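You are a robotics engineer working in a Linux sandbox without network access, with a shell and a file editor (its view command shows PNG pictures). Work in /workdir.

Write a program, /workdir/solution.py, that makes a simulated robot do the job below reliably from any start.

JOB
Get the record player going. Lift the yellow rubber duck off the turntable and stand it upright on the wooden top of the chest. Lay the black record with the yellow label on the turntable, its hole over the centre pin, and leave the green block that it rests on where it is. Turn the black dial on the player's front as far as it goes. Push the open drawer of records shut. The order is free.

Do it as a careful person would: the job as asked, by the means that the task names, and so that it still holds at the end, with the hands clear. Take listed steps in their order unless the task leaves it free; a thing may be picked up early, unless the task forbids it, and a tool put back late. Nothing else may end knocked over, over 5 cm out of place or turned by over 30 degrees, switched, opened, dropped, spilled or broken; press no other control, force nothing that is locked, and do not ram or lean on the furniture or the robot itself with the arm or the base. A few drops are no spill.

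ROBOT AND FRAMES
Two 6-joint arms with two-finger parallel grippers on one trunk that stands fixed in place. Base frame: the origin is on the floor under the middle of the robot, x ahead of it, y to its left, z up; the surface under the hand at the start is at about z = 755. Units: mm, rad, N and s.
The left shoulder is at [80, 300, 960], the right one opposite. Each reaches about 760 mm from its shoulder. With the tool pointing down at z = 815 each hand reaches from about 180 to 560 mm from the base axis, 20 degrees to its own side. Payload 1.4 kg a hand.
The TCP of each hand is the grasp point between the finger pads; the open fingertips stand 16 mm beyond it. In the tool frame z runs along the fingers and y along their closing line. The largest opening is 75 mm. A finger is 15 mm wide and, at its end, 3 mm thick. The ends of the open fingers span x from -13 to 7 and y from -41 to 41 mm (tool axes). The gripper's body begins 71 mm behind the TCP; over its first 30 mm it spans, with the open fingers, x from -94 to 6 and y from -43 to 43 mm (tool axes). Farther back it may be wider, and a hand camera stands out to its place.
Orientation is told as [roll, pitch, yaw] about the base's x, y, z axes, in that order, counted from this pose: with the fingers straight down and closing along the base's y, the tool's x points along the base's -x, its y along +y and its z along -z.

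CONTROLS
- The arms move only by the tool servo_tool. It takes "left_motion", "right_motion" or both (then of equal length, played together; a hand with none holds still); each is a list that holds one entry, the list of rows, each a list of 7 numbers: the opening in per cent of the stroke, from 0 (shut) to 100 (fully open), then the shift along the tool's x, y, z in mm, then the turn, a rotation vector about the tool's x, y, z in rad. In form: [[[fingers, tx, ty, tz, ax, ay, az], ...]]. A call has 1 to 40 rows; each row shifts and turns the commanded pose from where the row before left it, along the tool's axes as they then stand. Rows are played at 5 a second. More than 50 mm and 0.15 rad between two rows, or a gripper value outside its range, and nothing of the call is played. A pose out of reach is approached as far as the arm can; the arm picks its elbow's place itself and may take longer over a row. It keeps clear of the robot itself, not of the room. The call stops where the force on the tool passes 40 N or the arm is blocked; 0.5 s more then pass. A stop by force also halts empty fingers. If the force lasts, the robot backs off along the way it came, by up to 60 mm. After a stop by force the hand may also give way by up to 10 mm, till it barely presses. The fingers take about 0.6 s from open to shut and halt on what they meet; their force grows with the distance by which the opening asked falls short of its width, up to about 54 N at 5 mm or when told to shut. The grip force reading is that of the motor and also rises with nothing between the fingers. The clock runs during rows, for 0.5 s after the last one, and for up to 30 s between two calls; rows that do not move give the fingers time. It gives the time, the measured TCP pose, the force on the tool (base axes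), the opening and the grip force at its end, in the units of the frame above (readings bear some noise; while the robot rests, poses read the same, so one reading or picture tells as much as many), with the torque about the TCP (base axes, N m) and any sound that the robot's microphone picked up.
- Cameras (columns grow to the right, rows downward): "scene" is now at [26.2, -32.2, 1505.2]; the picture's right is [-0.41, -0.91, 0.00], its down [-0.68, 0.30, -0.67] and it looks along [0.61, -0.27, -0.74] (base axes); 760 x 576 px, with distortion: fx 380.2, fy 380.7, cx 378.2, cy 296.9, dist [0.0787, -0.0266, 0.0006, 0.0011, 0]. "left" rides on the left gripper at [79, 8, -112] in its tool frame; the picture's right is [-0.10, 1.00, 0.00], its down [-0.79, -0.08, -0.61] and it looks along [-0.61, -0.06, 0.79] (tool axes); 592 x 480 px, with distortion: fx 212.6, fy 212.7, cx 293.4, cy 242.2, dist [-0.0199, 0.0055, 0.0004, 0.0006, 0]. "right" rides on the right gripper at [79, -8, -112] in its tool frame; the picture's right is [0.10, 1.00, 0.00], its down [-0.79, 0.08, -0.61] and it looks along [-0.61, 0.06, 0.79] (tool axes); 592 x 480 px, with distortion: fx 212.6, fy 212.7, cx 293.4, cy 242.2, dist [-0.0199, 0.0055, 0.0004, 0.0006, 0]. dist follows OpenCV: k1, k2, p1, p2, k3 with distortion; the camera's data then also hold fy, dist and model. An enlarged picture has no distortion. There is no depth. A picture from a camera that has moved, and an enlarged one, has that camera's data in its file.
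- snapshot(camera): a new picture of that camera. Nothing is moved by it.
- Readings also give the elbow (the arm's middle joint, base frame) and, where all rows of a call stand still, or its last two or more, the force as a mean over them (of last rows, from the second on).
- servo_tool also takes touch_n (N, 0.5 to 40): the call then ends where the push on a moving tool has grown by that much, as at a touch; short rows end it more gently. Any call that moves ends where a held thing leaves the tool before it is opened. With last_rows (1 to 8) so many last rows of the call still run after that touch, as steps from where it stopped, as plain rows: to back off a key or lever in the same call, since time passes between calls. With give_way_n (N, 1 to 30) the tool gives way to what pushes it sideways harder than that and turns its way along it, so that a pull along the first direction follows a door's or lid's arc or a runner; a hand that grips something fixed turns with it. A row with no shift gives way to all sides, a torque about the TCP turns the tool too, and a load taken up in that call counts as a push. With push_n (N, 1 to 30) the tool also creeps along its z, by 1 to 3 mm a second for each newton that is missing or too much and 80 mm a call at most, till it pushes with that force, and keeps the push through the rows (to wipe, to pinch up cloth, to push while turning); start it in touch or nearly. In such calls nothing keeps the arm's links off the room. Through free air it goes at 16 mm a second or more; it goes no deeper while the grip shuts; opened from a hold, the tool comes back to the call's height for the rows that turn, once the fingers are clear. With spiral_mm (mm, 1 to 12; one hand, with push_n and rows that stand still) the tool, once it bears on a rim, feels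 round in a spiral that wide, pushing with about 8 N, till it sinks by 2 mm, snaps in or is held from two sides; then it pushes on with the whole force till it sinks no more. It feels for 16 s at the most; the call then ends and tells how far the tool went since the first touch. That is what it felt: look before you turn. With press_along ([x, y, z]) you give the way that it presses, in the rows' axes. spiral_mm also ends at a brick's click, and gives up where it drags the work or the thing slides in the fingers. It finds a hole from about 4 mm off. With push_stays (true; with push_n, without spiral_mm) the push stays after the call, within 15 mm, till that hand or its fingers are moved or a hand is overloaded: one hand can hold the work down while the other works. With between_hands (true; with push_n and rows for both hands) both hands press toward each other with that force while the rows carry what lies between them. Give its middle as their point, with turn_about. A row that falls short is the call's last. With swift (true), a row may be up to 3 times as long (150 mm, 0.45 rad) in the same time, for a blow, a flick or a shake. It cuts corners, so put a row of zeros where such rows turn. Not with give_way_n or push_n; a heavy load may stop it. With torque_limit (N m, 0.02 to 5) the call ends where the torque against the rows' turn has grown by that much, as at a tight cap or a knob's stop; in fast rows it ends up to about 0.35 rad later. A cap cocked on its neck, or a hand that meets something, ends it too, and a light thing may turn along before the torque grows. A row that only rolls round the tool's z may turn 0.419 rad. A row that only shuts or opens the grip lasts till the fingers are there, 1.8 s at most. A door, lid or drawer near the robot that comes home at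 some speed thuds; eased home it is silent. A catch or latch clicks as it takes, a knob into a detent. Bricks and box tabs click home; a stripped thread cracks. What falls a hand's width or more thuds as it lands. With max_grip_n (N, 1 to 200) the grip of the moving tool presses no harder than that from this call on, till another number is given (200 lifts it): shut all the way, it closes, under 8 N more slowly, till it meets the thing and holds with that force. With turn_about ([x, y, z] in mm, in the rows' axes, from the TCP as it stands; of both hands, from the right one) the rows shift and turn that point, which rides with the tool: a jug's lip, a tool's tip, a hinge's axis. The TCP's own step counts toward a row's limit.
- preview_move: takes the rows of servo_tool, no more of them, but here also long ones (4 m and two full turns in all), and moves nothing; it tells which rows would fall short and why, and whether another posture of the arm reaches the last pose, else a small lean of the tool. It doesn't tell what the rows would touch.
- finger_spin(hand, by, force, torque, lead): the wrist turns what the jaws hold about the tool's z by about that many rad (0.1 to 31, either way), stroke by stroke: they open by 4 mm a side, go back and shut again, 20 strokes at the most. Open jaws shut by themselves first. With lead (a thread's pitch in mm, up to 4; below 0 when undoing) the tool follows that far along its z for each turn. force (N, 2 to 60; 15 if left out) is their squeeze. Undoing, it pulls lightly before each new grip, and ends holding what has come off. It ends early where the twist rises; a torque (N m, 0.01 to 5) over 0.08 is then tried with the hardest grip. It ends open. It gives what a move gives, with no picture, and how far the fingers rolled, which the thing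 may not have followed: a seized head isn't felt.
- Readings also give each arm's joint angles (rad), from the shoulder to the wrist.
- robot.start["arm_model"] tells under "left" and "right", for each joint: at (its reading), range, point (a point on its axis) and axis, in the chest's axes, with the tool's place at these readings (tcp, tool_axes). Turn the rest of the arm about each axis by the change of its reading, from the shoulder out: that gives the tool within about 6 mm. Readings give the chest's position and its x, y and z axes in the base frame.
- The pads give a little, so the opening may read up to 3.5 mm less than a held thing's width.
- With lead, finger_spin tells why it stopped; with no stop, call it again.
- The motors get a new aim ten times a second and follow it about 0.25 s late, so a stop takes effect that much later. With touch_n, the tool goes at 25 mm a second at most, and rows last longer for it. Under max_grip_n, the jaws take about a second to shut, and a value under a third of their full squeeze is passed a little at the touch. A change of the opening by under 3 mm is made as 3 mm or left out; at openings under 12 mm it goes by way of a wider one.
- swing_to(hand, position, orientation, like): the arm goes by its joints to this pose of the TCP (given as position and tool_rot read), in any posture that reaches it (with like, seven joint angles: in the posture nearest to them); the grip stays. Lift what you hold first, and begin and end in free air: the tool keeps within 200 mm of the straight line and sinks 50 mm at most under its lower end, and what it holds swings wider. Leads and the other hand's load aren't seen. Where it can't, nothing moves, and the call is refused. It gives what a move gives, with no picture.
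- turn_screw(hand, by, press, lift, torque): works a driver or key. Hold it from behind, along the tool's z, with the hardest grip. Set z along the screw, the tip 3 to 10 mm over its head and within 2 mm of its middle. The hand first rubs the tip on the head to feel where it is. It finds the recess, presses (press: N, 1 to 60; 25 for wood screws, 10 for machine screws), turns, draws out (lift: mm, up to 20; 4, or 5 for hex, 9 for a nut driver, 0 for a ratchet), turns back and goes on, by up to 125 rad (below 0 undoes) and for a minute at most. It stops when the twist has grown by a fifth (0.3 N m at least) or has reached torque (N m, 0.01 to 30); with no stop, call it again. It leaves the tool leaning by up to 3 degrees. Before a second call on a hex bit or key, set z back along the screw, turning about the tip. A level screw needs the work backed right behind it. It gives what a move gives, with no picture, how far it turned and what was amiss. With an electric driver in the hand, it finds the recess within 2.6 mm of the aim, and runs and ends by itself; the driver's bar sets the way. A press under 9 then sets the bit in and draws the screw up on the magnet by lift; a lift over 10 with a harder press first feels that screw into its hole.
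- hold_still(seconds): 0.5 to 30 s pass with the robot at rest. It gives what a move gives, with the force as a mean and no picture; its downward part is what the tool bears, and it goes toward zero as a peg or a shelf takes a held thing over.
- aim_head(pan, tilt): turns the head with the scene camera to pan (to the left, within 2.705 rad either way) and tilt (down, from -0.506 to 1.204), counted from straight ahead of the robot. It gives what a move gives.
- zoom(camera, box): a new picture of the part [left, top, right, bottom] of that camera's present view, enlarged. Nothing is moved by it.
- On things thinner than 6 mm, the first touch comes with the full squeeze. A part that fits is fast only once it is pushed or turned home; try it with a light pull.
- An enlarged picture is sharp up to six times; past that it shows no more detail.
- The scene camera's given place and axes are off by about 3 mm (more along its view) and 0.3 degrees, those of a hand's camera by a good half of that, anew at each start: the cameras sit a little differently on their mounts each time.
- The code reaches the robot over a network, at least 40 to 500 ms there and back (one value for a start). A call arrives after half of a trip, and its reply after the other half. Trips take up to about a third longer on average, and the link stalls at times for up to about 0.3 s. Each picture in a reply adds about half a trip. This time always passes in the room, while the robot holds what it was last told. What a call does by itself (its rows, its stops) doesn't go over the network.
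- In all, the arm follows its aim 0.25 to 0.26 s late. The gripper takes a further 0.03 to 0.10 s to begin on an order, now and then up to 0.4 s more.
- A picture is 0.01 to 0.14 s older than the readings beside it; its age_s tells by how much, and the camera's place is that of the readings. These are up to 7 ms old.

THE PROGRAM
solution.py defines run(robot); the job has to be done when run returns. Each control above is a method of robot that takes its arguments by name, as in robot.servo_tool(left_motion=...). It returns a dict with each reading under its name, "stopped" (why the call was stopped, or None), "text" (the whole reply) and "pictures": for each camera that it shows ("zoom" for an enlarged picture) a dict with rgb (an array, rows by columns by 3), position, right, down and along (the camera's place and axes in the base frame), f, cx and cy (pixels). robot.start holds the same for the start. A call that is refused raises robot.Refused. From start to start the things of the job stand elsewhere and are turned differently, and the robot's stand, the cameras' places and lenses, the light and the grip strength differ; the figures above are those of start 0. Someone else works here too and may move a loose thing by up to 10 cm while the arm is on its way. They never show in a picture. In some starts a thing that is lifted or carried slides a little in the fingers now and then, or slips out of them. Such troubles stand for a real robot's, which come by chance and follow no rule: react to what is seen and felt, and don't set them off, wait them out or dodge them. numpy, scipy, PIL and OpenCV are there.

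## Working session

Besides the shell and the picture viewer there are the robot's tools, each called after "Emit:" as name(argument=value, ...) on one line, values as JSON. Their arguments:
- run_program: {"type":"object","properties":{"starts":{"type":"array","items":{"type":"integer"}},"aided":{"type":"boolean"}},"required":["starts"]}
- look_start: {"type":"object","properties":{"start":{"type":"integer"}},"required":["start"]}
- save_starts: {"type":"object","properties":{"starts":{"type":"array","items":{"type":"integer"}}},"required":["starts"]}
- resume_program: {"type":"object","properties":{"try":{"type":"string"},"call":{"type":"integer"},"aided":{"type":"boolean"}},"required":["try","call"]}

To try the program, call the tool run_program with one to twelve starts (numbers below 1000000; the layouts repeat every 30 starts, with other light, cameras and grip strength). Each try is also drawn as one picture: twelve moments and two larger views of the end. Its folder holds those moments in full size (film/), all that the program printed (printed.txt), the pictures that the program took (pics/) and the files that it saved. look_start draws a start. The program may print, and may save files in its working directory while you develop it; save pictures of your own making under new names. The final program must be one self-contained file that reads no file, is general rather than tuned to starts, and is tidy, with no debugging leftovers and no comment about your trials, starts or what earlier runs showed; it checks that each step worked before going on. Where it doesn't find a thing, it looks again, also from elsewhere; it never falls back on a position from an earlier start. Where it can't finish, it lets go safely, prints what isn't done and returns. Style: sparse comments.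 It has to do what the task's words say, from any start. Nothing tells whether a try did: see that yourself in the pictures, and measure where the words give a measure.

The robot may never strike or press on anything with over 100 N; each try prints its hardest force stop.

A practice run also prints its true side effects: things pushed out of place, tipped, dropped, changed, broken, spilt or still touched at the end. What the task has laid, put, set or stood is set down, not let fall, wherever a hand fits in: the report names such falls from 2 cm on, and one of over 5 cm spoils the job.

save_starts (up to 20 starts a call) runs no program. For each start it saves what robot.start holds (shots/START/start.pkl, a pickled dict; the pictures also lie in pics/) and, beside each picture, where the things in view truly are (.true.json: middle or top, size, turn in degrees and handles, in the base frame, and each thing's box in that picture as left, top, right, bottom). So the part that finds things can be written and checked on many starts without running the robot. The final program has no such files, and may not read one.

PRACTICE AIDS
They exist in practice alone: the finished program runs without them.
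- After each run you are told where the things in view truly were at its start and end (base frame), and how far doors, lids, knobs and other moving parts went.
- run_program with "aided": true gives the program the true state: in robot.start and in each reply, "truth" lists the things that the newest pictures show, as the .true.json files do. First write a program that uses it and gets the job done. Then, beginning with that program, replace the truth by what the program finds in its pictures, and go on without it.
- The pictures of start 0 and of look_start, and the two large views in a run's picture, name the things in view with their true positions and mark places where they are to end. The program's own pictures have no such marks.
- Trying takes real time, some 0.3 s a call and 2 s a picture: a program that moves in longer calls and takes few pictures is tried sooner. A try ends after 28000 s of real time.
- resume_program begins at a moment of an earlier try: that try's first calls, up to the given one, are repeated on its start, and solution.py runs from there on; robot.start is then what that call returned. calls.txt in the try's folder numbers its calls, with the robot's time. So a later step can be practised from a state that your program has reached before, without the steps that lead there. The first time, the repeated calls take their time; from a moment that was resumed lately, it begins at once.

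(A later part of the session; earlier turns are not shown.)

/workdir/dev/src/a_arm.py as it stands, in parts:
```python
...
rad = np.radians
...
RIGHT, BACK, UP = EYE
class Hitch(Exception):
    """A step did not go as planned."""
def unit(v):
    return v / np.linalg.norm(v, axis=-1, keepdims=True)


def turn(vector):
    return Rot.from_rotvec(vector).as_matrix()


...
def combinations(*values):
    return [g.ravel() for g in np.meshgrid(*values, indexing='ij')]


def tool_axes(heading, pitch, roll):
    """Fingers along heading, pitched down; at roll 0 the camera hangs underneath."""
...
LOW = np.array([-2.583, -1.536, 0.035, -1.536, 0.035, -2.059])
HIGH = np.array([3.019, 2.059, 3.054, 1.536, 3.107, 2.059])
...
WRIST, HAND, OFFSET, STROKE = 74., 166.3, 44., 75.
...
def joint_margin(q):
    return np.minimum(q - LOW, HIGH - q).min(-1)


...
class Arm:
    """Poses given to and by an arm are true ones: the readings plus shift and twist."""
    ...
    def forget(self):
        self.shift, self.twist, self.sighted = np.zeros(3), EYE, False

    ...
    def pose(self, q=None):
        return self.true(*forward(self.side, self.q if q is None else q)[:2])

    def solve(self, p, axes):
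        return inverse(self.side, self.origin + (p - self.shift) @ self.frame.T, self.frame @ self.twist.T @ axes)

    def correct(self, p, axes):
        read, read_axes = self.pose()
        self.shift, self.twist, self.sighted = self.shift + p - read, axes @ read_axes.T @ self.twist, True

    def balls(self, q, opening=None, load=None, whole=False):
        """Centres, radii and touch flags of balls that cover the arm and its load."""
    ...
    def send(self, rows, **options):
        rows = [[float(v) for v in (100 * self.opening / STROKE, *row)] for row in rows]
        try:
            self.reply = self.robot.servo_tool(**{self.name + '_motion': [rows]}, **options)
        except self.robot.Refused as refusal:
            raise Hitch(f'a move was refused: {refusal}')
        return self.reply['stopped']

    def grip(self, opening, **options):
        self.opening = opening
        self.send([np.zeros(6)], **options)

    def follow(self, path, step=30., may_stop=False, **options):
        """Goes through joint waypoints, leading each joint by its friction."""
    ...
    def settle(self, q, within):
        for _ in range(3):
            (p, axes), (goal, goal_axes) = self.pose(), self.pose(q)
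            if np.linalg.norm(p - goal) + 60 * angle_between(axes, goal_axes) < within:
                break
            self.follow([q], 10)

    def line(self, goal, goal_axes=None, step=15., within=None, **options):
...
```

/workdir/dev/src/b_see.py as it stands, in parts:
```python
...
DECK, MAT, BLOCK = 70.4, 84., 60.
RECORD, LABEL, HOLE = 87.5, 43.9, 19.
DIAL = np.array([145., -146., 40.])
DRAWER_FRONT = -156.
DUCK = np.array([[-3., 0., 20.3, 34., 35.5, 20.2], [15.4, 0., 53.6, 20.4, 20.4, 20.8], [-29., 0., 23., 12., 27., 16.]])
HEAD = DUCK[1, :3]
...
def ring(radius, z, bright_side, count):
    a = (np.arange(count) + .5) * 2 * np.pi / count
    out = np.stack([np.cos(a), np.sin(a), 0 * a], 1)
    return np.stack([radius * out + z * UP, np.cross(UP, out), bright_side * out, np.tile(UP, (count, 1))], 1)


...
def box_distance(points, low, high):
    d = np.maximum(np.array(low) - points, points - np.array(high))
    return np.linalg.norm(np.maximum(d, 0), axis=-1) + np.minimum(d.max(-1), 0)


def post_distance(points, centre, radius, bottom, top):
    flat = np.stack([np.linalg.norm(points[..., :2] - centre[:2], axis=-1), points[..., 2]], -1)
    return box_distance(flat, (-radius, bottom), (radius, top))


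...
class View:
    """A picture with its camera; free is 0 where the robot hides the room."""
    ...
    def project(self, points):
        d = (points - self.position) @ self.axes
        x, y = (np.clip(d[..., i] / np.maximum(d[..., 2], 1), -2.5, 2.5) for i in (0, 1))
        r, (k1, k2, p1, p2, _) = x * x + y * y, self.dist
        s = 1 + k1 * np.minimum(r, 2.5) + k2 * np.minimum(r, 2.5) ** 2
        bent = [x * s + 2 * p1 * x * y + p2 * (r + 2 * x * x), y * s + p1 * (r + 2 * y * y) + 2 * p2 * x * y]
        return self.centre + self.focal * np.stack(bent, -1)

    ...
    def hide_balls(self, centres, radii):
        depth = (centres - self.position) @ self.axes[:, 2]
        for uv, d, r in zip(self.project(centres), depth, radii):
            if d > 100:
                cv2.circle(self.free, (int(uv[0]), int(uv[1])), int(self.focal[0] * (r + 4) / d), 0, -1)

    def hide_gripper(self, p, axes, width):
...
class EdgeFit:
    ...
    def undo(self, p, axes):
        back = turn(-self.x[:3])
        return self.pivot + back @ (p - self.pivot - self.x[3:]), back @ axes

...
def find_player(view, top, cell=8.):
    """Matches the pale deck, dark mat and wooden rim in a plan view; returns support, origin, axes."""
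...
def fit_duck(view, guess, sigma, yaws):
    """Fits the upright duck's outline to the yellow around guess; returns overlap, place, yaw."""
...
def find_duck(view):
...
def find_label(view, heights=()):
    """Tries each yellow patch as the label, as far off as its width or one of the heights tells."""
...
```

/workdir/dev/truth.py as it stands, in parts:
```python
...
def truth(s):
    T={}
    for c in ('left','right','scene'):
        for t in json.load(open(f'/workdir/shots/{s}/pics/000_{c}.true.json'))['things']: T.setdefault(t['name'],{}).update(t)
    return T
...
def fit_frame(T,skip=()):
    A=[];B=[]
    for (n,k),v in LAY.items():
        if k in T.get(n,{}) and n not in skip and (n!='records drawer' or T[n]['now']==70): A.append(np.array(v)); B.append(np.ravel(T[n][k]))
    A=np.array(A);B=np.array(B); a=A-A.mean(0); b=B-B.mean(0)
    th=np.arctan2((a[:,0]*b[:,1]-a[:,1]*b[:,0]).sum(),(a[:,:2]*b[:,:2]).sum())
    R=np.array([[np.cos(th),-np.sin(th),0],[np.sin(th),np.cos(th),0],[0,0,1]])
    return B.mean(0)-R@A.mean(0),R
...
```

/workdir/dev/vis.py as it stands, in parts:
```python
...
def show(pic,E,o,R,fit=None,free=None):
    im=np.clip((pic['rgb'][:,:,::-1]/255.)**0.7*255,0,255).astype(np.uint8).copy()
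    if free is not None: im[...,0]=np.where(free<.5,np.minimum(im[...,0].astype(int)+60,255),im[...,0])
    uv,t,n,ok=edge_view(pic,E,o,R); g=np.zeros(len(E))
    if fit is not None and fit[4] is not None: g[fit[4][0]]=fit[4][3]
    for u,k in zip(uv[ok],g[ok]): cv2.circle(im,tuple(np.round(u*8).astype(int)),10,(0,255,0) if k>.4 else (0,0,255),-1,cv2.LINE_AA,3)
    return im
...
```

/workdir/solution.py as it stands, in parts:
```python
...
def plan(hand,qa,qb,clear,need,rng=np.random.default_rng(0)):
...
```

```bash
cd /workdir/dev/src; cat > c_job.py <<'E'

# ---------------------------------------------------------------- the job

LANDMARKS = np.array([(x, y, DECK) for x in (-120, 40, 200) for y in (-125, 0, 125)]
                     + [(0, 0, 140), (-110, -136, 20), (80, -136, 20), (14, -226, -90), (14, -156, -90)], float)
SHELF = np.array([(x, y, BLOCK) for x in (290, 345, 400) for y in (-115, -60, -5, 130)], float)
FOLDED = np.array([-0.5, -0.7, 2.4, 0.9, np.pi / 2, 0.])


class Job:
    def __init__(self, robot):
        self.robot = robot
        self.arm, self.spare = Arm(robot, 'right'), Arm(robot, 'left')
        self.eye = None
        self.duck, self.duck_yaw = None, 0.
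        self.record, self.record_normal = None, UP
        self.block = None
        self.drawer = 100.

    # ------------------------------------------------------------ pictures

    def view_of(self, camera, picture, white=None):
        view, arm = View(picture, white), self.arm
        view.position, view.axes = (view.position - arm.origin) @ arm.frame, arm.frame.T @ view.axes
        if camera == 'scene':
            self.eye = view.position
            for either in (arm, self.spare):
                view.hide_balls(*either.balls(either.q, whole=True)[:2])
        else:
            p, axes = arm.pose()
            view.position, view.axes = p + arm.twist @ (view.position - p + arm.shift), arm.twist @ view.axes
            view.hide_gripper(p, axes, arm.width)
        return view

    def look(self, camera):
        self.arm.reply = self.robot.snapshot(camera=camera)
        return self.view_of(camera, self.arm.reply['pictures'][camera])

    def enlarge(self, camera, view, centre, radius):
        reach = radius * view.axes.T[:2]
        uv = view.project(centre + np.vstack([reach, -reach]))
        half = view.size * np.clip((np.ptp(uv, axis=0) / view.size).max(), 1 / 6, 1) / 2
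        middle = np.clip(view.project(centre), half, view.size - half)
        reply = self.robot.zoom(camera=camera, box=[int(v) for v in (*(middle - half), *(middle + half))])
        return self.view_of(camera, reply['pictures']['zoom'], view.white)

    def set_frame(self, origin, axes):
        origin, frame = self.arm.origin + self.arm.frame @ origin, self.arm.frame @ axes
        for arm in (self.arm, self.spare):
            arm.origin, arm.frame = origin, frame

    def locate_player(self):
        self.spare.follow([FOLDED])
        pan, tilt = self.robot.start['head pan, tilt']
        for attempt, offset in enumerate((0., 0., -0.6, 0.6, -1.2, 1.2)):
            if attempt == 1:
                self.arm.follow([FOLDED])
            if offset:
                self.robot.aim_head(pan=float(np.clip(pan + offset, -2.7, 2.7)), tilt=tilt)
            top = self.robot.start['right_position'][2] - 128
            support, origin, axes = find_player(self.look('scene'), top)
            if support > 165:
                return self.set_frame(origin, axes)
        raise Hitch('the record player was not found')

    def survey(self):
        """With the arm out of the way, finds the player, the record and the duck anew."""
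        self.arm.forget()
        self.park(np.vstack([LANDMARKS, SHELF] + [p + 30 * UP for p in (self.duck, self.record) if p is not None]))
        view = self.look('scene')
        middle = np.array([40., 0., 50.])
        fit = fit_player(self.enlarge('scene', view, middle, 230), MAT * UP, [.004, .004, .01, 4, 4, 4], tries=400)
        if fit.support > 130:
            self.set_frame(fit.x[3:], turn(fit.x[2] * UP))
            view = self.view_of('scene', self.arm.reply['pictures']['scene'])
        self.record = None
        share, centre, _ = find_label(view, (BLOCK + 1, MAT + 1, 1))
        if share > 0.4:
            share, centre, normal = find_label(self.enlarge('scene', view, centre, 75))
            if share > 0.55:
                self.record, self.record_normal = centre, normal
                view.hide_balls(centre[None], [LABEL])
        self.duck = None
        overlap, place, yaw = find_duck(view)
        if overlap > 0.55:
            close = self.enlarge('scene', view, place + 35 * UP, 80)
            overlap, place, yaw = fit_duck(close, place, [10, 10, 1], rad(np.arange(0, 360, 45)))
            if overlap > 0.75:
                self.duck, self.duck_yaw = place, yaw
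        return view

    def sight_player(self):
        """Corrects the hand's pose from its camera's view of the player."""
        arm = self.arm
        view = self.look('right')
        p, axes = arm.pose()
        wide = np.array([.04, .04, .04, 7, 7, 7])
        for sigma in ([wide * 0.4, wide] if arm.sighted else [wide]):
            fit = fit_player(view, p - 150 * axes[:, 2], sigma)
            if fit.support > max(45, 0.45 * fit.seen):
                arm.correct(*fit.undo(p, axes))
                return self.view_of('right', arm.reply['pictures']['right'])
        raise Hitch('the hand camera did not recognise the player')

    # ------------------------------------------------------------ planning

    def distances(self, points):
        base = self.arm.origin + points @ self.arm.frame.T
        near = {
            'chest': np.minimum(box_distance(points, (-212, -172, -32), (672, 270, 0)),
                                box_distance(points, (-212, -158, -600), (672, 270, 0))),
            'drawer': box_distance(points, (-200, DRAWER_FRONT - self.drawer, -192), (228, 0, -56)),
            'knobs': np.min([post_distance(points, np.array(xy), 13, -136, -112)
                             for xy in ((14, DRAWER_FRONT - self.drawer - 14), (446, DRAWER_FRONT - 14))], 0),
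            'player': box_distance(points, (-130, -135, 0), (210, 135, 72)),
            'turntable': post_distance(points, UP, 99, DECK, MAT),
            'dial': box_distance(points, DIAL - 14, DIAL + 14),
            'tone arm': np.minimum(box_distance(points, (143, -47, 100), (180, 110, 130)),
                                   post_distance(points, np.array([155, 85]), 16, DECK, 118)),
            'walls': np.minimum(250 - points[..., 1], points[..., 0] + 240),
            'robot': np.minimum(box_distance(base, (-80, -433, 805), (161, 433, 871)),
                                box_distance(base, (-150, -90, 0), (130, 600, 1600))),
        }
        if self.duck is not None:
            parts = self.duck + DUCK[:, :3] @ turn(self.duck_yaw * UP).T
            near['head'] = np.linalg.norm(points - parts[1], axis=-1) - 21
            near['duck'] = post_distance(points, parts[0], 28, parts[0, 2] - 8, parts[0, 2] + 8) - 11
        if self.record is not None:
            near['record'] = post_distance(points, self.record, RECORD, self.record[2] - 2, self.record[2] + 2)
        if self.block is not None:
            near['block'] = post_distance(points, self.block, 44, 0, BLOCK)
        return near

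    def clearance(self, q, touch=(), **shape):
        """The least gap between arm and room; fingertips and load may meet the things in touch."""
        centres, radii, tips = self.arm.balls(q, **shape)
        gaps = [(d - radii + 1000 * (tips & (name in touch))).min(-1) for name, d in self.distances(centres).items()]
        return np.min(gaps, 0)

    def rate(self, stages, touch=(), enough=25., **shape):
        """Merit of candidate moves, each a few tool poses: room around the arm, in its joints, in its reach."""
        solved = [self.arm.solve(p, axes) for p, axes in stages]
        q, slack = np.array([s[0] for s in solved]), np.min([s[1] for s in solved], 0)
        margin = joint_margin(q).min(0)
        travel = np.abs(np.diff(q, axis=0)).max((0, 2), initial=0)
        merit = 80 * np.minimum(margin, 0.25) + 0.6 * np.minimum(slack, 25) - 15 * np.maximum(travel - 0.6, 0)
        ok = (slack > 1) & (margin > 0.025) & (travel < 1.5)
        merit[~ok] = -np.inf
        if ok.any():
            gap = np.min([self.clearance(stage[ok], touch, **shape) for stage in q], 0)
            merit[ok] += np.minimum(gap - enough, 0) + 3 * np.minimum(gap - 0.4 * enough, 0)
        return merit

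    @staticmethod
    def best(merit, what):
        if merit.max() < -90:
            raise Hitch(f'there is no way to reach {what}')
        return int(merit.argmax())

    def route(self, goal, gap):
        start = self.arm.q
        ends = self.clearance(np.array([start, goal]))

        def lack(path):
            q = np.concatenate([np.linspace(a, b, 2 + int(np.abs(b - a).max() / 0.05)) for a, b in zip(path, path[1:])])
            ramps = [end - 2 + 50 * np.abs(q - at).max(1) for end, at in zip(ends, (start, goal))]
            return max(0, (np.minimum(gap, np.minimum(*ramps)) - self.clearance(q)).max())

        def length(path):
            return np.linalg.norm(np.diff(path, axis=0) * [2, 2, 1.5, 1, 1, .5], axis=1).sum()

        random = np.random.default_rng(0)
        path = np.linspace(start, goal, 5)
        short = lack(path)
        for attempt in range(900):
            if short == 0 and (attempt == 0 or attempt > 250):
                break
            bump = np.sin(np.linspace(0, np.pi, 5)) if attempt % 2 else np.arange(5) == random.integers(1, 4)
            change = np.outer(bump, random.normal(size=6) * random.uniform(0.02, 0.6))
            trial = path.copy()
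            trial[1:-1] = np.clip((path + change)[1:-1], LOW + 0.05, HIGH - 0.05)
            if length(trial) < length(path) + 0.2 * short:
                trial_short = lack(trial)
                if length(trial) + 0.2 * trial_short < length(path) + 0.2 * short:
                    path, short = trial, trial_short
        if short > 0.6 * gap:
            raise Hitch('there is no free way for the arm')
        return list(path[1:])

    def go(self, p, axes, gap=45., step=30., within=6.):
        q = np.clip(self.arm.solve(p, axes)[0], LOW + 0.02, HIGH - 0.02)
        self.arm.follow(self.route(q, gap), step)
        self.arm.settle(q, within)

    def park(self, targets):
        """Moves the arm clear of the things, and out of the head camera's lines to the targets."""
        arm = self.arm
        base, lean, elbow, pitch = combinations(np.arange(-2., 1.1, 0.25), np.arange(-1.2, 0.5, 0.3),
                                                np.arange(1.6, 2.9, 0.3), [0., 0.6, 1.2])
        q = np.vstack([arm.q, np.stack([base, lean, elbow, pitch, 0 * base + np.pi / 2, 0 * base], 1)])
        centres, radii, _ = arm.balls(q, whole=True)
        ahead = centres - self.eye
        along = ahead @ unit(targets - self.eye).T
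        beside = (np.sqrt(np.maximum((ahead ** 2).sum(-1, keepdims=True) - along ** 2, 0)) - radii[:, None]).min(1)
        spread = np.linalg.norm((centres - arm.shoulder)[..., :2], axis=-1).max(1)
        strays = (spread > 380) & (centres[..., 0].max(1) > 680)
        merit = np.clip(beside, -10, 15).sum(1) + 4 * np.minimum(self.clearance(q), 70) - 500 * strays
        goal = q[np.argmax(merit - 6 * np.abs(q - arm.q).sum(1))]
        if np.abs(goal - arm.q).max() > 0.01:
            arm.follow(self.route(goal, 50))

    # ------------------------------------------------------------ the duck

    def duck_head(self):
        return self.duck + turn(self.duck_yaw * UP) @ HEAD

    def duck_grasp(self, near=None):
        head = self.duck_head()
        out = head - self.arm.shoulder
        swing, pitch, roll = combinations(rad(np.arange(-48, 49, 4)), rad(np.arange(8, 72, 3)), rad(np.arange(-42, 43, 6)))
        axes = tool_axes(np.arctan2(out[1], out[0]) + swing, pitch, roll)
        beak = np.abs(axes[:, :, 1] @ turn(self.duck_yaw * UP)[:, 0])
        merit = self.rate([(head - 50 * axes[..., 2], axes), (head, axes)], ('head', 'duck'), opening=STROKE)
        merit -= 14 * np.abs(roll) + 25 * np.abs(pitch - rad(50)) + 5 * np.abs(swing) + 70 * np.maximum(beak - 0.75, 0)
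        if near is not None:
            merit -= 40 * Rot.from_matrix(near.T @ axes).magnitude()
        return axes[self.best(merit, 'the duck')]

    def reach_for_duck(self):
        arm = self.arm
        for _ in range(4):
            axes = self.duck_grasp()
            self.go(self.duck_head() - 90 * axes[:, 2] + 15 * UP, axes)
            if not self.sight_duck():
                continue
            axes = self.duck_grasp(axes)
            arm.line(self.duck_head() - 50 * axes[:, 2], axes, within=3)
            if self.sight_duck():
                return arm.line(self.duck_head(), axes, step=10, within=3)
        raise Hitch('the duck does not stay in its place')

    def sight_duck(self):
        """Tells whether the duck is still where it was."""
        view = self.sight_player()
        before = self.duck
        overlap, place, yaw = fit_duck(view, before, [1, 1, 1], self.duck_yaw + rad([0, -30, 30]))
        if overlap < 0.8 or np.linalg.norm(place - before) > 12:
            overlap, place, yaw = find_duck(view)
        if overlap < 0.75:
            raise Hitch('the duck is not where it was')
        self.duck, self.duck_yaw = place, yaw
        return np.linalg.norm(place - before) < 15

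    def duck_spot(self, height):
        """A pose that stands the held duck on free wood, away from the record."""
        axes = self.arm.pose()[1]
        x, y, swing, tip = combinations(np.arange(290, 590, 30), np.arange(-90, 181, 30),
                                        rad(np.arange(-120, 121, 10)), rad([0, 4, 8, 12]))
        axes = turn(np.outer(swing, UP)) @ turn(np.outer(tip, unit(np.cross(UP, axes[:, 2])))) @ axes
        p = np.stack([x, y, height + 15 * np.sin(tip)], 1)
        merit = self.rate([(p, axes), (p - 50 * axes[..., 2] + 20 * UP, axes)], ('chest',), opening=60)
        merit -= 80 * tip + 4 * np.abs(swing) + 0.06 * np.hypot(x - 330, y - 140)
        if self.record is not None:
            merit -= 2 * np.maximum(185 - np.linalg.norm((p - self.record)[:, :2], axis=1), 0)
        i = self.best(merit, 'a free place for the duck')
        return p[i], axes[i]

    def move_duck(self):
        arm = self.arm
        arm.grip(STROKE)
        self.reach_for_duck()
        arm.grip(0, max_grip_n=20)
        if not 22 < arm.width < 58:
            raise Hitch('the fingers missed the duck')
        p, axes = arm.pose()
        height = p[2] - self.duck[2]
        parts = self.duck + DUCK[:, :3] @ turn(self.duck_yaw * UP).T
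        arm.load, arm.opening = np.c_[(parts - p) @ axes, [30, 21, 20]], 0
        self.duck = None
        arm.line(p + 70 * UP - 15 * axes[:, 2])
        self.check_hold(22)
        p, axes = self.duck_spot(height)
        self.go(p + 45 * UP, axes, gap=25)
        self.check_hold(22)
        arm.line(p - 3 * UP, axes, step=8, within=4)
        self.check_hold(22)
        self.duck = p + axes @ arm.load[0, :3] - DUCK[0, 2] * UP
        arm.load = None
        arm.grip(66)
        arm.line(p - 65 * axes[:, 2] + 25 * UP)

    def check_hold(self, least):
        if self.arm.width < least:
            self.arm.load = None
            raise Hitch('the thing slipped out of the fingers')

    # ------------------------------------------------------------ the record

    def record_grasps(self, heading, pitch, roll, bias):
        """Poses that pinch the rim; bias is the angle from the fingers to the record's centre."""
        axes = tool_axes(heading, pitch, roll)
        inward = np.cos(bias)[:, None] * axes[..., 2] + np.sin(bias)[:, None] * axes[..., 0]
        tilt = np.arccos(np.abs(axes[:, 2, 1]))
        p = self.record + np.outer(40 * np.tan(tilt), UP) - 74 * inward
        outside = p - 45 * unit(inward * [1, 1, 0])
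        merit = self.rate([(outside, axes), (p, axes), (p + 30 * UP, axes)], ('record',), opening=50)
        return p, outside, axes, merit - 90 * tilt - 600 * np.maximum(tilt - rad(11), 0)

    def record_rests(self, heading, pitch, roll, hold):
        """Poses that lean the record's far rim on the mat; hold is its centre in tool axes."""
        axes = tool_axes(heading, pitch, roll)
        tilt = np.arccos(np.abs(axes[:, 2, 1]))
        p = np.outer(MAT + 1 + RECORD * np.sin(tilt), UP) - (axes @ hold[..., None])[..., 0]
        p[:, 2] = np.maximum(p[:, 2], MAT + 8)
        merit = self.rate([(p + 35 * UP, axes), (p, axes), (p - 35 * axes[..., 2], axes)],
                          ('turntable', 'player'), enough=12, opening=14, load=np.zeros((0, 4)))
        return p, axes, merit - 120 * tilt

    def plan_record(self):
        sides, biases = combinations([-np.pi / 2, np.pi / 2], rad(np.arange(-30, 61, 15)))
        plans = []
        for side, bias in zip(sides, biases):
            heading, pitch, lean = combinations(rad(np.arange(20, 240, 3)), rad(np.arange(2, 14, 1.5)), rad([-4, 0, 4]))
            p, outside, axes, merit = self.record_grasps(heading, pitch, side + lean, bias + 0 * lean)
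            rests = self.record_rests(heading, pitch, side + lean, 74 * np.array([np.sin(bias), 0, np.cos(bias)]))[2]
            i = merit.argmax()
            plans.append((merit[i] + rests.max() - 8 * abs(bias - 0.2), side, bias, heading[i], outside[i], axes[i]))
        return plans[self.best(np.array([plan[0] for plan in plans]), 'the record')][1:]

    def sight_record(self):
        """Levels the hand's pose on the label; tells whether the record is still where it was."""
        arm = self.arm
        view = self.look('right')
        share, centre, normal = find_label(self.enlarge('right', view, self.record, 85))
        if share < 0.5:
            share, centre, normal = find_label(view)
        if share < 0.4 or normal[2] < np.cos(rad(12)):
            raise Hitch('the record is not where it was')
        p, axes = arm.pose()
        level = turn(np.cross(normal, UP))
        centre = p + level @ (centre - p)
        arm.correct(p + (self.record[2] - centre[2]) * UP, level @ axes)
        moved = np.linalg.norm((centre - self.record)[:2])
        self.record = np.r_[centre[:2], self.record[2]]
        self.block = self.record
        return moved < 30

    def pick_record(self):
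        arm = self.arm
        for _ in range(4):
            side, bias, heading, outside, axes = self.plan_record()
            arm.grip(STROKE)
            self.go(outside + 45 * UP, axes)
            if self.sight_record():
                break
        else:
            raise Hitch('the record does not stay in its place')
        swing, pitch, lean, shift = combinations(rad(np.arange(-15, 16, 1.5)), rad(np.arange(2, 14, 1.)),
                                                 rad([-4, -2, 0, 2, 4]), rad([-8, 0, 8]))
        choice = np.array([heading + swing, pitch, side + lean, bias + shift])
        merit = self.record_grasps(*choice)[3] - 20 * np.abs(swing) - 20 * np.abs(shift)
        choice = choice[:, [self.best(merit, 'the record')]]
        p, outside, axes, _ = (part[0] for part in self.record_grasps(*choice))
        gap = 127 * np.tan(np.arccos(abs(axes[2, 1]))) + 13
        arm.grip(np.clip(2 * gap, 40, STROKE))
        sink = max(gap - STROKE / 2, 0) * UP
        arm.line(outside + 12 * UP, axes, within=3)
        if not self.sight_record():
            raise Hitch('the record is not where it was')
        p, outside, axes, _ = (part[0] for part in self.record_grasps(*choice))
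        arm.line(outside - sink, axes, step=8, within=3)
        arm.line(p - sink, axes, step=8, within=2.5)
        hold = (self.record - arm.pose()[0]) @ arm.pose()[1] * [1, 0, 1]
        arm.grip(0, max_grip_n=200)
        rim = ring(RECORD - 2, 0, 1, 16)[:, 0]
        arm.load = np.c_[hold + rim[:, [0, 2, 1]], np.full(16, 4)]
        self.record = None
        arm.line(p + 30 * UP, step=8)
        arm.line(p + 70 * UP)
        return side, hold

    def lay_record(self):
        arm = self.arm
        side, hold = self.pick_record()
        self.look('right')
        arm.forget()
        heading, pitch, lean = combinations(rad(np.arange(20, 240, 2)), rad(np.arange(2, 14, 1.)), rad([-4, -2, 0, 2, 4]))
        p, axes, merit = self.record_rests(heading, pitch, side + lean, hold)
        i = self.best(merit, 'the turntable')
        self.go(p[i] + 50 * UP, axes[i], gap=30)
        self.sight_player()
        p, axes, merit = self.record_rests(heading, pitch, side + lean, hold)
        i = self.best(merit - 30 * np.abs(heading - heading[i]), 'the turntable')
        p, axes = p[i], axes[i]
        arm.line(p + 22 * UP, axes, within=2)
        view = self.sight_player()
        self.enlarge('right', view, arm.pose()[0] + arm.pose()[1] @ hold, 100)
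        self.enlarge('scene', self.look('scene'), MAT * UP, 150)
        arm.line(p + 16 * UP, axes, step=5, within=2)
        arm.line(p, axes, step=5, within=2)
        self.look('right')
        arm.load = None
        arm.grip(16)
        self.look('right')
        arm.line(p - 50 * unit(axes[:, 2] * [1, 1, 0]), axes, step=6)
        self.record = (MAT + 1) * UP
        arm.line(p - 70 * unit(axes[:, 2] * [1, 1, 0]) + 40 * UP, axes)

    # ------------------------------------------------------------ the drawer and the dial

    def shut_drawer(self):
        arm = self.arm
        self.drawer = 70.
        x, z, swing, pitch, roll = combinations([70., 110., 150.], [-150., -120.], rad(np.arange(-45, 46, 15)),
                                                rad(np.arange(10, 56, 5)), rad(np.arange(-180, 180, 30)))
        axes = tool_axes(np.pi / 2 + swing, pitch, roll)
        shut = np.stack([x, 0 * x + DRAWER_FRONT, z], 1) - 13 * axes[..., 2]
        before = shut - (self.drawer + 35) * BACK
        merit = self.rate([(before, axes), (shut - self.drawer * BACK, axes)], ('drawer',), opening=0)
        opening, self.drawer = self.drawer, 0.
        merit += self.rate([(shut - opening * BACK, axes), (shut + 10 * BACK, axes)], ('drawer', 'chest'), 15, opening=0)
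        self.drawer = opening
        i = self.best(merit - 20 * np.abs(swing) - 10 * pitch - 0.05 * x, 'the drawer')
        shut, axes = shut[i], axes[i]
        arm.grip(0)
        self.go(before[i], axes)
        self.look('right')
        arm.line(shut - 12 * BACK, axes, step=8, may_stop=True)
        for k in range(6):
            if arm.send([np.r_[2.5 * BACK @ arm.pose()[1], 0, 0, 0]] * 2):
                break
        self.look('right')
        self.drawer = 0.
        arm.line(shut - 70 * BACK, axes)

    def turn_dial(self):
        arm = self.arm
        pitch, roll = combinations(rad(np.arange(0, 50, 2.5)), [0, np.pi])
        upright = tool_axes(np.pi / 2, pitch, roll)
        grasp = DIAL - 3 * BACK - 13 * upright[..., 2] - np.outer(7 * np.sin(pitch), BACK) + np.outer(6 * np.sin(pitch), -UP)

        def poses(angle, back=0.):
            swing = turn(angle * BACK)
            return DIAL + (grasp - back * upright[..., 2] - DIAL) @ swing.T, swing @ upright

        def merits():
            stages = [poses(0, 55)] + [poses(rad(a)) for a in (0, 25, 50, 72)] + [poses(rad(60), 40)]
            return self.rate(stages, ('dial', 'player'), 20, opening=30) - 30 * np.abs(pitch - rad(15))

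        i = self.best(merits(), 'the dial')
        arm.grip(36)
        self.go(*(part[i] for part in poses(0, 65)))
        self.enlarge('right', self.sight_player(), DIAL, 40)
        i = self.best(merits() - 30 * np.abs(pitch - pitch[i]) - 100 * (roll != roll[i]), 'the dial')
        arm.line(*(part[i] for part in poses(0, 28)), within=2.5)
        self.enlarge('right', self.sight_player(), DIAL, 40)
        arm.line(*(part[i] for part in poses(0)), step=6, within=2)
        arm.grip(0, max_grip_n=40)
        self.look('right')
        for a in (20, 40, 55, 65, 72):
            p, axes = poses(rad(a))
            if arm.follow([arm.solve(p[i], axes[i])[0]], 12, may_stop=True, torque_limit=0.8):
                break
        self.look('right')
        arm.grip(30)
        p, axes = arm.pose()
        arm.line(p - 50 * axes[:, 2])
        self.enlarge('right', self.look('right'), DIAL, 40)


def run(robot):
    job = Job(robot)
    job.locate_player()
    job.survey()
    job.block = job.record
    for step in (job.move_duck, job.lay_record, job.shut_drawer, job.turn_dial):
        try:
            step()
        except Hitch as hitch:
            print('HITCH', hitch)
            job.arm.load = None
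        job.survey()
E
cd ..; cat > hook.py <<'E'


# ---- dev only
import pickle as _pk, time as _time, sys as _sys
np.set_printoptions(precision=1,suppress=True,linewidth=220)
_LOG=[]; _J=[]
class _Spy:
    def __init__(s,r): s.r=r; s.start=r.start; s.Refused=r.Refused; s.n=0; s.pics=0
    def __getattr__(s,k):
        def f(**kw):
            out=getattr(s.r,k)(**kw); s.n+=1
            fr=_sys._getframe(1); names=[]
            while fr and len(names)<6: names.append(fr.f_code.co_name); fr=fr.f_back
            tag='<'.join(n for n in names if n not in ('send','g','run','_run','follow','<module>'))
            _LOG.append((k,kw,{a:b for a,b in out.items()},tag,_J and (_J[0].arm.origin,_J[0].arm.frame,_J[0].arm.shift,_J[0].arm.twist)))
            if k=='servo_tool' and 'right_motion' in kw and _J:
                a=_J[0].arm; old=a.reply; a.reply=out; p,R=a.pose(); q=a.q; a.reply=old
                print('  #%d t%.0f'%(s.n,out['time_s']),tag[:34],len(kw['right_motion'][0]),'p',p,'F',np.array(out['right_contact_force'])@a.frame,'T',np.round(np.array(out['right_torque'])@a.frame*100),'w',out['right_width'],out['right_grasp_force'],'q',np.round(q,2).tolist(),out['stopped'] or '',[l for l in out['text'].split('\n') if 'sound' in l.lower() or 'short' in l] or '')
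            elif k in('snapshot','zoom'): print('  #%d'%s.n,k,kw['camera'],tag[:40])
            return out
        return f
def _wrap(owner,name,show):
    f=getattr(owner,name) if not isinstance(owner,dict) else owner[name]
    def g(*a,**k):
        t=_time.process_time(); r=f(*a,**k); print(name,show(a,r),'[%.1fs]'%(_time.process_time()-t)); return r
    if isinstance(owner,dict): owner[name]=g
    else: setattr(owner,name,g)
_d=np.degrees
def _ax(R): return 'az %.0f pitch %.0f yz %.1f'%(_d(np.arctan2(R[1,2],R[0,2])),_d(np.arcsin(-R[2,2])),_d(np.arcsin(R[2,1])))
_G=globals()
_wrap(_G,'find_label',lambda a,r:'%.2f %s n %s'%(r[0],r[1],_d(r[2][:2])))
_wrap(_G,'find_duck',lambda a,r:'%.2f %s %.0f'%(r[0],r[1],_d(r[2])))
_wrap(Arm,'correct',lambda a,r:'shift %s twist %s'%(a[0].shift,_d(Rot.from_matrix(a[0].twist).as_rotvec())))
_wrap(Job,'survey',lambda a,r:'duck %s %.0f record %s n %s'%(a[0].duck,_d(a[0].duck_yaw),a[0].record,_d(a[0].record_normal[:2])))
_wrap(Job,'sight_duck',lambda a,r:'%s duck %s %.0f'%(r,a[0].duck,_d(a[0].duck_yaw)))
_wrap(Job,'sight_record',lambda a,r:'%s %s'%(r,a[0].record))
_wrap(Job,'duck_grasp',lambda a,r:_ax(r))
_wrap(Job,'duck_spot',lambda a,r:'%s %s'%(r[0],_ax(r[1])))
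_wrap(Job,'plan_record',lambda a,r:'side %.0f bias %.0f %s'%(_d(r[0]),_d(r[1]),_ax(r[4])))
_wrap(Job,'route',lambda a,r:'')
_fp=fit_player
def fit_player(view,pivot,sigma,*a,**k):
    f=_fp(view,pivot,sigma,*a,**k)
    if not a: print('fit_player %.0f/%d'%(f.support,f.seen),_d(f.x[:3]),f.x[3:])
    return f
_b=Job.best
Job.best=staticmethod(lambda m,w:(print('best',w,'%.0f'%m.max()),_b(m,w))[1])
_i=Job.__init__
def _init(s,r): _i(s,r); _J.append(s)
Job.__init__=_init
_run=run
def run(robot):
    try: _run(_Spy(robot))
    finally: _pk.dump((robot.start,_LOG),open('log.pkl','wb'))
    print('\n'*40+'end')
E
cat > mk.sh <<'E'
#!/bin/bash
cd /workdir/dev; cat src/a_arm.py src/b_see.py src/c_job.py > main.py; cat main.py "$@" > ../solution.py
E
chmod +x mk.sh; ./mk.sh hook.py; cat > p1.py <<'E'
from truth import *; import time,sys
exec(open('main.py').read())
np.set_printoptions(precision=1,suppress=True,linewidth=200); d=np.degrees
def ax(R): return 'az %.0f p %.0f yz %.0f'%(d(np.arctan2(R[1,2],R[0,2])),d(np.arcsin(-R[2,2])),d(np.arcsin(R[2,1])))
def best(m,w): print('[%.0f]'%m.max(),end=' '); return int(m.argmax())
Job.best=staticmethod(best)
def setup(s):
    T=truth(s); o,Rp=fit_frame(T)
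    class R: start=globals()['start'](s)
    j=Job(R); j.set_frame(o,Rp); j.record=j.block=np.array([340,-60,61.]); j.duck=(np.array(T['rubber duck']['centre'])-o)@Rp-[0,0,37.5]; j.duck_yaw=np.radians(T['rubber duck']['yaw'])-np.arctan2(Rp[1,0],Rp[0,0])
    return j
def setq(j,p,R): j.arm.reply=dict(j.arm.reply); j.arm.reply['right_joint angles']=np.insert(j.arm.solve(p,R)[0],2,0)
if __name__=='__main__':
  for s in [int(a) for a in sys.argv[1:]] or ss:
    j=setup(s); print(s,end=' '); t=time.time()
    R=j.duck_grasp(); h=j.duck_head(); print(ax(R),'slack %.0f beak %.0f'%(j.arm.solve(h,R)[1],d(np.arccos(abs(R[:,1]@turn(j.duck_yaw*UP)[:,0])))),end=' | '); setq(j,h,R); j.duck=None
    p,R2=j.duck_spot(53.6); print(p,ax(R2),end=' | '); j.duck=p*[1,1,0]
    r=j.plan_record(); print('side %.0f bias %.0f'%(d(r[0]),d(r[1])),ax(r[4]),end=' ')
    H,P,L=combinations(rad(np.arange(20, 240, 2)), rad(np.arange(2, 14, 1.)), rad([-4, -2, 0, 2, 4])); j.record=None
    p,A,m=j.record_rests(H,P,r[0]+L,74*np.array([np.sin(r[1]),0,np.cos(r[1])])); i=best(m,''); print(ax(A[i]),'sl %.0f'%j.arm.solve(p[i],A[i])[1],'%.0fs'%(time.time()-t))
E
python p1.py
```

```text
0 [-28] az 121 p 14 yz 40 slack 1 beak 45 | [21] [320.  150.   55.7] az 151 p 22 yz 38 | [31] side 90 bias 15 az 167 p 6 yz 83 [14] az 102 p 9 yz 80 sl 34 5s
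1 [10] az 132 p 23 yz 6 slack 12 beak 82 | [25] [320.  150.   54.6] az 132 p 27 yz 5 | [27] side -90 bias 15 az 110 p 10 yz -81 [14] az 130 p 10 yz -80 sl 29 6s
2 [33] az 174 p 50 yz 0 slack 87 beak 44 | [33] [320.  150.   53.6] az 164 p 50 yz 0 | [6] side 90 bias 45 az 161 p 11 yz 79 [12] az 102 p 10 yz 79 sl 301 7s
3 [5] az 129 p 17 yz 23 slack 23 beak 41 | [19] [320.  150.   55.7] az 139 p 25 yz 22 | [28] side -90 bias 15 az 110 p 8 yz -82 [14] az 140 p 10 yz -80 sl 41 6s
4 [25] az 155 p 29 yz 0 slack 24 beak 66 | [34] [320.  150.   53.6] az 155 p 29 yz -0 | [27] side 90 bias 15 az 173 p 10 yz 80 [14] az 110 p 10 yz 80 sl 61 7s
5 [28] az 123 p 38 yz 0 slack 26 beak 42 | [34] [350.  150.   53.6] az 123 p 38 yz 0 | [32] side 90 bias 15 az 71 p 4 yz 86 [14] az 110 p 10 yz 80 sl 202 8s
6 [5] az 133 p 14 yz 23 slack 25 beak 43 | [17] [320.  150.   56.7] az 143 p 26 yz 21 | [27] side -90 bias 15 az 104 p 8 yz -82 [14] az 128 p 10 yz -80 sl 34 6s
7 [25] az 147 p 29 yz 0 slack 27 beak 58 | [34] [320.  150.   53.6] az 147 p 29 yz 0 | [27] side -90 bias 15 az 110 p 10 yz -81 [14] az 128 p 10 yz -80 sl 27 7s
8 [17] az 119 p 26 yz 16 slack 25 beak 41 | [28] [350.  150.   53.6] az 129 p 26 yz 16 | [26] side -90 bias 15 az 104 p 10 yz -80 [14] az 122 p 10 yz -80 sl 27 7s
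9 [-inf] az 100 p 8 yz -41 slack -106 beak 79 | [16] [320.  180.   55.7] az 110 p 16 yz -40 | [28] side -90 bias 0 az 95 p 10 yz -81 [14] az 114 p 10 yz -80 sl 30 6s
10 [24] az 100 p 38 yz 9 slack 27 beak 40 | [23] [500.   60.   53.6] az 90 p 38 yz 9 | [39] side 90 bias 15 az 131 p 4 yz 86 [18] az 84 p 8 yz 82 sl 140 8s
11 [21] az 130 p 26 yz 0 slack 29 beak 56 | [29] [320.  150.   54.6] az 130 p 30 yz 0 | [17] side 90 bias 0 az -148 p 10 yz 81 [12] az 122 p 9 yz 81 sl 103 7s
12 [-8] az 118 p 20 yz 39 slack 5 beak 45 | [26] [350.  150.   54.6] az 148 p 24 yz 38 | [28] side 90 bias 15 az 167 p 8 yz 82 [14] az 108 p 10 yz 80 sl 76 6s
13 [-6] az 142 p 17 yz 40 slack 7 beak 54 | [24] [350.  150.   54.6] az 142 p 21 yz 39 | [28] side 90 bias 15 az 167 p 8 yz 82 [14] az 102 p 9 yz 80 sl 62 6s
14 [20] az 135 p 26 yz 11 slack 25 beak 81 | [29] [320.  150.   54.6] az 135 p 30 yz 10 | [25] side -90 bias 15 az 101 p 10 yz -81 [16] az 112 p 9 yz -81 sl 30 7s
15 [32] az 107 p 50 yz 0 slack 50 beak 43 | [33] [350.  150.   53.6] az 117 p 50 yz 0 | [11] side 90 bias 45 az 155 p 10 yz 81 [12] az 100 p 10 yz 79 sl 293 8s
16 [19] az 121 p 23 yz 0 slack 27 beak 72 | [25] [350.  150.   54.6] az 121 p 27 yz -0 | [25] side -90 bias 15 az 107 p 11 yz -79 [14] az 118 p 9 yz -80 sl 26 7s
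17 [-41] az 144 p 11 yz -24 slack 2 beak 56 | [16] [320.  150.   56.7] az 144 p 23 yz -22 | [31] side 90 bias 15 az 173 p 6 yz 83 [14] az 108 p 10 yz 80 sl 33 6s
18 [32] az 177 p 50 yz 0 slack 84 beak 42 | [33] [320.  150.   53.6] az 157 p 50 yz -0 | [-2] side 90 bias 60 az 152 p 10 yz 81 [5] az 96 p 10 yz 79 sl 322 7s
20 [26] az 149 p 29 yz 0 slack 26 beak 57 | [34] [320.  150.   53.6] az 149 p 29 yz -0 | [28] side -90 bias 15 az 95 p 8 yz -82 [14] az 118 p 9 yz -80 sl 26 7s
21 [35] az 148 p 50 yz 0 slack 55 beak 68 | [34] [320.  150.   53.6] az 148 p 50 yz 0 | [18] side 90 bias 30 az 161 p 10 yz 81 [13] az 106 p 10 yz 80 sl 265 8s
22 [22] az 136 p 26 yz -5 slack 27 beak 46 | [29] [320.  150.   53.6] az 136 p 26 yz -5 | [27] side -90 bias 15 az 107 p 8 yz -82 [14] az 128 p 10 yz -80 sl 27 7s
23 [23] az 131 p 29 yz 0 slack 27 beak 40 | [34] [320.  150.   53.6] az 131 p 29 yz 0 | [25] side 90 bias 15 az 167 p 11 yz 79 [14] az 110 p 10 yz 80 sl 94 7s
24 [26] az 152 p 29 yz 0 slack 25 beak 52 | [34] [320.  150.   53.6] az 152 p 29 yz -0 | [28] side -90 bias 15 az 95 p 10 yz -81 [17] az 110 p 8 yz -82 sl 25 7s
25 [14] az 154 p 35 yz -33 slack 25 beak 83 | [34] [320.  150.   53.6] az 154 p 35 yz -33 | [27] side -90 bias 15 az 101 p 10 yz -81 [14] az 118 p 9 yz -80 sl 26 7s
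26 [14] az 153 p 32 yz -30 slack 26 beak 41 | [34] [320.  150.   53.6] az 153 p 32 yz -30 | [28] side -90 bias 15 az 98 p 11 yz -79 [17] az 110 p 8 yz -82 sl 26 8s
27 [35] az 145 p 50 yz -0 slack 27 beak 87 | [34] [320.  150.   53.6] az 145 p 50 yz 0 | [21] side 90 bias 15 az 161 p 11 yz 79 [14] az 102 p 9 yz 80 sl 244 8s
28 [-2] az 139 p 20 yz 17 slack 9 beak 76 | [23] [320.  150.   55.7] az 139 p 28 yz 16 | [26] side 90 bias 15 az 173 p 10 yz 80 [14] az 112 p 10 yz 80 sl 75 6s
29 [35] az 143 p 50 yz 0 slack 136 beak 42 | [34] [320.  150.   53.6] az 143 p 50 yz 0 | [18] side 90 bias 30 az 155 p 10 yz 81 [13] az 100 p 10 yz 80 sl 273 8s
```

Emit:
run_program(starts=[7,21], aided=true)

```text
start 7: the program crashed; ended at 3 s after 2 calls; force stops 0; side effects: none; picture: runs/007_start7/film.png
truly, at the start (base frame, mm): rubber duck middle [721.0, -74.0, 885.0], turned 160.0 degrees; music chest top top [631.0, -258.0, 763.0], turned -135.0 degrees; valse record middle [470.0, -251.0, 824.0], turned -45.0 degrees; turntable top [754.0, -56.0, 847.0], turned -135.0 degrees; record player dial middle [549.0, -53.0, 803.0], turned to 0.0 degrees (shut 0.0, open 60.0); records drawer middle [703.0, -23.0, 635.0], slid to 70.0 (shut 0.0, open 299.0); block of soap middle [470.0, -251.0, 793.0], turned -45.0 degrees; cards drawer middle [444.0, -376.0, 635.0], slid to 0.0 (shut 0.0, open 299.0); tone arm middle [665.0, -186.0, 878.0], turned to -13.6 degrees (shut -14.0, open 0.0); tone arm pivot middle [704.0, -225.0, 862.0], turned to 0.0 degrees (shut 0.0, open 36.0); record player cord middle [772.0, -332.0, 780.0]; record player plug middle [783.0, -412.0, 863.0], turned -135.0 degrees; record player middle [726.0, -84.0, 805.0], turned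 -135.0 degrees; maps drawer middle [444.0, -376.0, 483.0], slid to 0.0 (shut 0.0, open 299.0); tango record middle [601.0, -55.0, 598.0], turned -37.0 degrees; turntable middle [754.0, -56.0, 842.0], turned to 0.0 degrees (shut 0.0, open 360.0)
truly, at the end (base frame, mm): rubber duck middle [721.0, -74.0, 885.0], turned 160.0 degrees; music chest top top [631.0, -258.0, 763.0], turned -135.0 degrees; valse record middle [470.0, -251.0, 824.0], turned -45.0 degrees; turntable top [754.0, -56.0, 847.0], turned -135.0 degrees; record player dial middle [549.0, -53.0, 803.0], turned to 0.0 degrees (shut 0.0, open 60.0); records drawer middle [703.0, -23.0, 635.0], slid to 70.0 (shut 0.0, open 299.0); block of soap middle [470.0, -251.0, 793.0], turned -45.0 degrees; cards drawer middle [444.0, -376.0, 635.0], slid to 0.0 (shut 0.0, open 299.0); tone arm middle [665.0, -186.0, 878.0], turned to -13.6 degrees (shut -14.0, open 0.0); tone arm pivot middle [704.0, -225.0, 862.0], turned to 0.0 degrees (shut 0.0, open 36.0); record player cord middle [772.0, -332.0, 780.0]; record player plug middle [783.0, -412.0, 863.0], turned -135.0 degrees; record player middle [726.0, -84.0, 805.0], turned -135.0 degrees; maps drawer middle [444.0, -376.0, 483.0], slid to 0.0 (shut 0.0, open 299.0); tango record middle [601.0, -55.0, 598.0], turned -37.0 degrees; turntable middle [754.0, -56.0, 842.0], turned to 0.0 degrees (shut 0.0, open 360.0)
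truly, parts that move: record player dial turns from 0 (shut) to 60 (open) degrees: 0 at the start, 0 to 0 on the way, 0 at the end; records drawer slides from 0 (shut) to 299 (open) mm: 70 at the start, 70 to 70 on the way, 70 at the end; cards drawer slides from 0 (shut) to 299 (open) mm: 0 at the start, 0 to 0 on the way, 0 at the end; tone arm turns from -14 (shut) to 0 (open) degrees: -13.6 at the start, -13.6 to -13.6 on the way, -13.6 at the end; tone arm pivot turns from 0 (shut) to 36 (open) degrees: 0 at the start, 0 to 0 on the way, 0 at the end; maps drawer slides from 0 (shut) to 299 (open) mm: 0 at the start, 0 to 0 on the way, 0 at the end; turntable turns from 0 (shut) to 360 (open) degrees: 0 at the start, 0 to 0 on the way, 0 at the end
  #2 snapshot scene look<locate_player<_run_code
Traceback (most recent call last):
  File "solution.py", line 1094, in run
    try: _run(_Spy(robot))
         ~~~~^^^^^^^^^^^^^
  File "solution.py", line 1032, in run
    job.locate_player()
    ~~~~~~~~~~~~~~~~~^^
  File "solution.py", line 620, in locate_player
    support, origin, axes = find_player(self.look('scene'), top)
                                        ~~~~~~~~~^^^^^^^^^
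  File "solution.py", line 596, in look
    return self.view_of(camera, self.arm.reply['pictures'][camera])
           ~~~~~~~~~~~~^^^^^^^^^^^^^^^^^^^^^^^^^^^^^^^^^^^^^^^^^^^^
  File "solution.py", line 587, in view_of
    view.hide_balls(*either.balls(either.q, whole=True)[:2])
                                  ^^^^^^^^
  File "solution.py", line 130, in q
    return np.array(self.reply[self.name + '_joint angles'])[[0, 1, 3, 4, 5, 6]]
                    ~~~~~~~~~~^^^^^^^^^^^^^^^^^^^^^^^^^^^^^
KeyError: 'right_joint angles'

start 21: the program crashed; ended at 3 s after 2 calls; force stops 0; side effects: none; picture: runs/007_start21/film.png
truly, at the start (base frame, mm): rubber duck middle [560.0, -553.0, 888.0], turned -4.0 degrees; music chest top top [321.0, -667.0, 766.0], turned -174.0 degrees; valse record middle [199.0, -562.0, 827.0], turned -84.0 degrees; turntable top [544.0, -585.0, 850.0], turned -174.0 degrees; record player dial middle [384.0, -456.0, 806.0], turned to 0.0 degrees (shut 0.0, open 60.0); records drawer middle [523.0, -528.0, 637.0], slid to 70.0 (shut 0.0, open 299.0); block of soap middle [199.0, -562.0, 796.0], turned -84.0 degrees; tone arm middle [393.0, -632.0, 880.0], turned to -13.6 degrees (shut -14.0, open 0.0); tone arm pivot middle [399.0, -686.0, 865.0], turned to 0.0 degrees (shut 0.0, open 36.0); cards drawer middle [101.0, -644.0, 637.0], slid to 0.0 (shut 0.0, open 299.0); record player cord middle [385.0, -813.0, 783.0]; record player plug middle [344.0, -882.0, 866.0], turned -174.0 degrees; record player middle [504.0, -589.0, 808.0], turned -174.0 degrees; turntable middle [544.0, -585.0, 844.0], turned to 0.0 degrees (shut 0.0, open 360.0); tango record middle [424.0, -489.0, 601.0], turned -76.0 degrees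; maps drawer middle [101.0, -644.0, 485.0], slid to 0.0 (shut 0.0, open 299.0)
truly, at the end (base frame, mm): rubber duck middle [560.0, -553.0, 888.0], turned -4.0 degrees; music chest top top [321.0, -667.0, 766.0], turned -174.0 degrees; valse record middle [199.0, -562.0, 827.0], turned -84.0 degrees; turntable top [544.0, -585.0, 850.0], turned -174.0 degrees; record player dial middle [384.0, -456.0, 806.0], turned to 0.0 degrees (shut 0.0, open 60.0); records drawer middle [523.0, -528.0, 637.0], slid to 70.0 (shut 0.0, open 299.0); block of soap middle [199.0, -562.0, 796.0], turned -84.0 degrees; tone arm middle [393.0, -632.0, 880.0], turned to -13.6 degrees (shut -14.0, open 0.0); tone arm pivot middle [399.0, -686.0, 865.0], turned to 0.0 degrees (shut 0.0, open 36.0); cards drawer middle [101.0, -644.0, 637.0], slid to 0.0 (shut 0.0, open 299.0); record player cord middle [385.0, -813.0, 783.0]; record player plug middle [344.0, -882.0, 866.0], turned -174.0 degrees; record player middle [504.0, -589.0, 808.0], turned -174.0 degrees; turntable middle [544.0, -585.0, 844.0], turned to 0.0 degrees (shut 0.0, open 360.0); tango record middle [424.0, -489.0, 601.0], turned -76.0 degrees; maps drawer middle [101.0, -644.0, 485.0], slid to 0.0 (shut 0.0, open 299.0)
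truly, parts that move: record player dial turns from 0 (shut) to 60 (open) degrees: 0 at the start, 0 to 0 on the way, 0 at the end; records drawer slides from 0 (shut) to 299 (open) mm: 70 at the start, 70 to 70 on the way, 70 at the end; tone arm turns from -14 (shut) to 0 (open) degrees: -13.6 at the start, -13.6 to -13.6 on the way, -13.6 at the end; tone arm pivot turns from 0 (shut) to 36 (open) degrees: 0 at the start, 0 to 0 on the way, 0 at the end; cards drawer slides from 0 (shut) to 299 (open) mm: 0 at the start, 0 to 0 on the way, 0 at the end; turntable turns from 0 (shut) to 360 (open) degrees: 0 at the start, 0 to 0 on the way, 0 at the end; maps drawer slides from 0 (shut) to 299 (open) mm: 0 at the start, 0 to 0 on the way, 0 at the end
  #2 snapshot scene look<locate_player<_run_code
Traceback (most recent call last):
  File "solution.py", line 1094, in run
    try: _run(_Spy(robot))
         ~~~~^^^^^^^^^^^^^
  File "solution.py", line 1032, in run
    job.locate_player()
    ~~~~~~~~~~~~~~~~~^^
  File "solution.py", line 620, in locate_player
    support, origin, axes = find_player(self.look('scene'), top)
                                        ~~~~~~~~~^^^^^^^^^
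  File "solution.py", line 596, in look
    return self.view_of(camera, self.arm.reply['pictures'][camera])
           ~~~~~~~~~~~~^^^^^^^^^^^^^^^^^^^^^^^^^^^^^^^^^^^^^^^^^^^^
  File "solution.py", line 587, in view_of
    view.hide_balls(*either.balls(either.q, whole=True)[:2])
                                  ^^^^^^^^
  File "solution.py", line 130, in q
    return np.array(self.reply[self.name + '_joint angles'])[[0, 1, 3, 4, 5, 6]]
                    ~~~~~~~~~~^^^^^^^^^^^^^^^^^^^^^^^^^^^^^
KeyError: 'right_joint angles'
```

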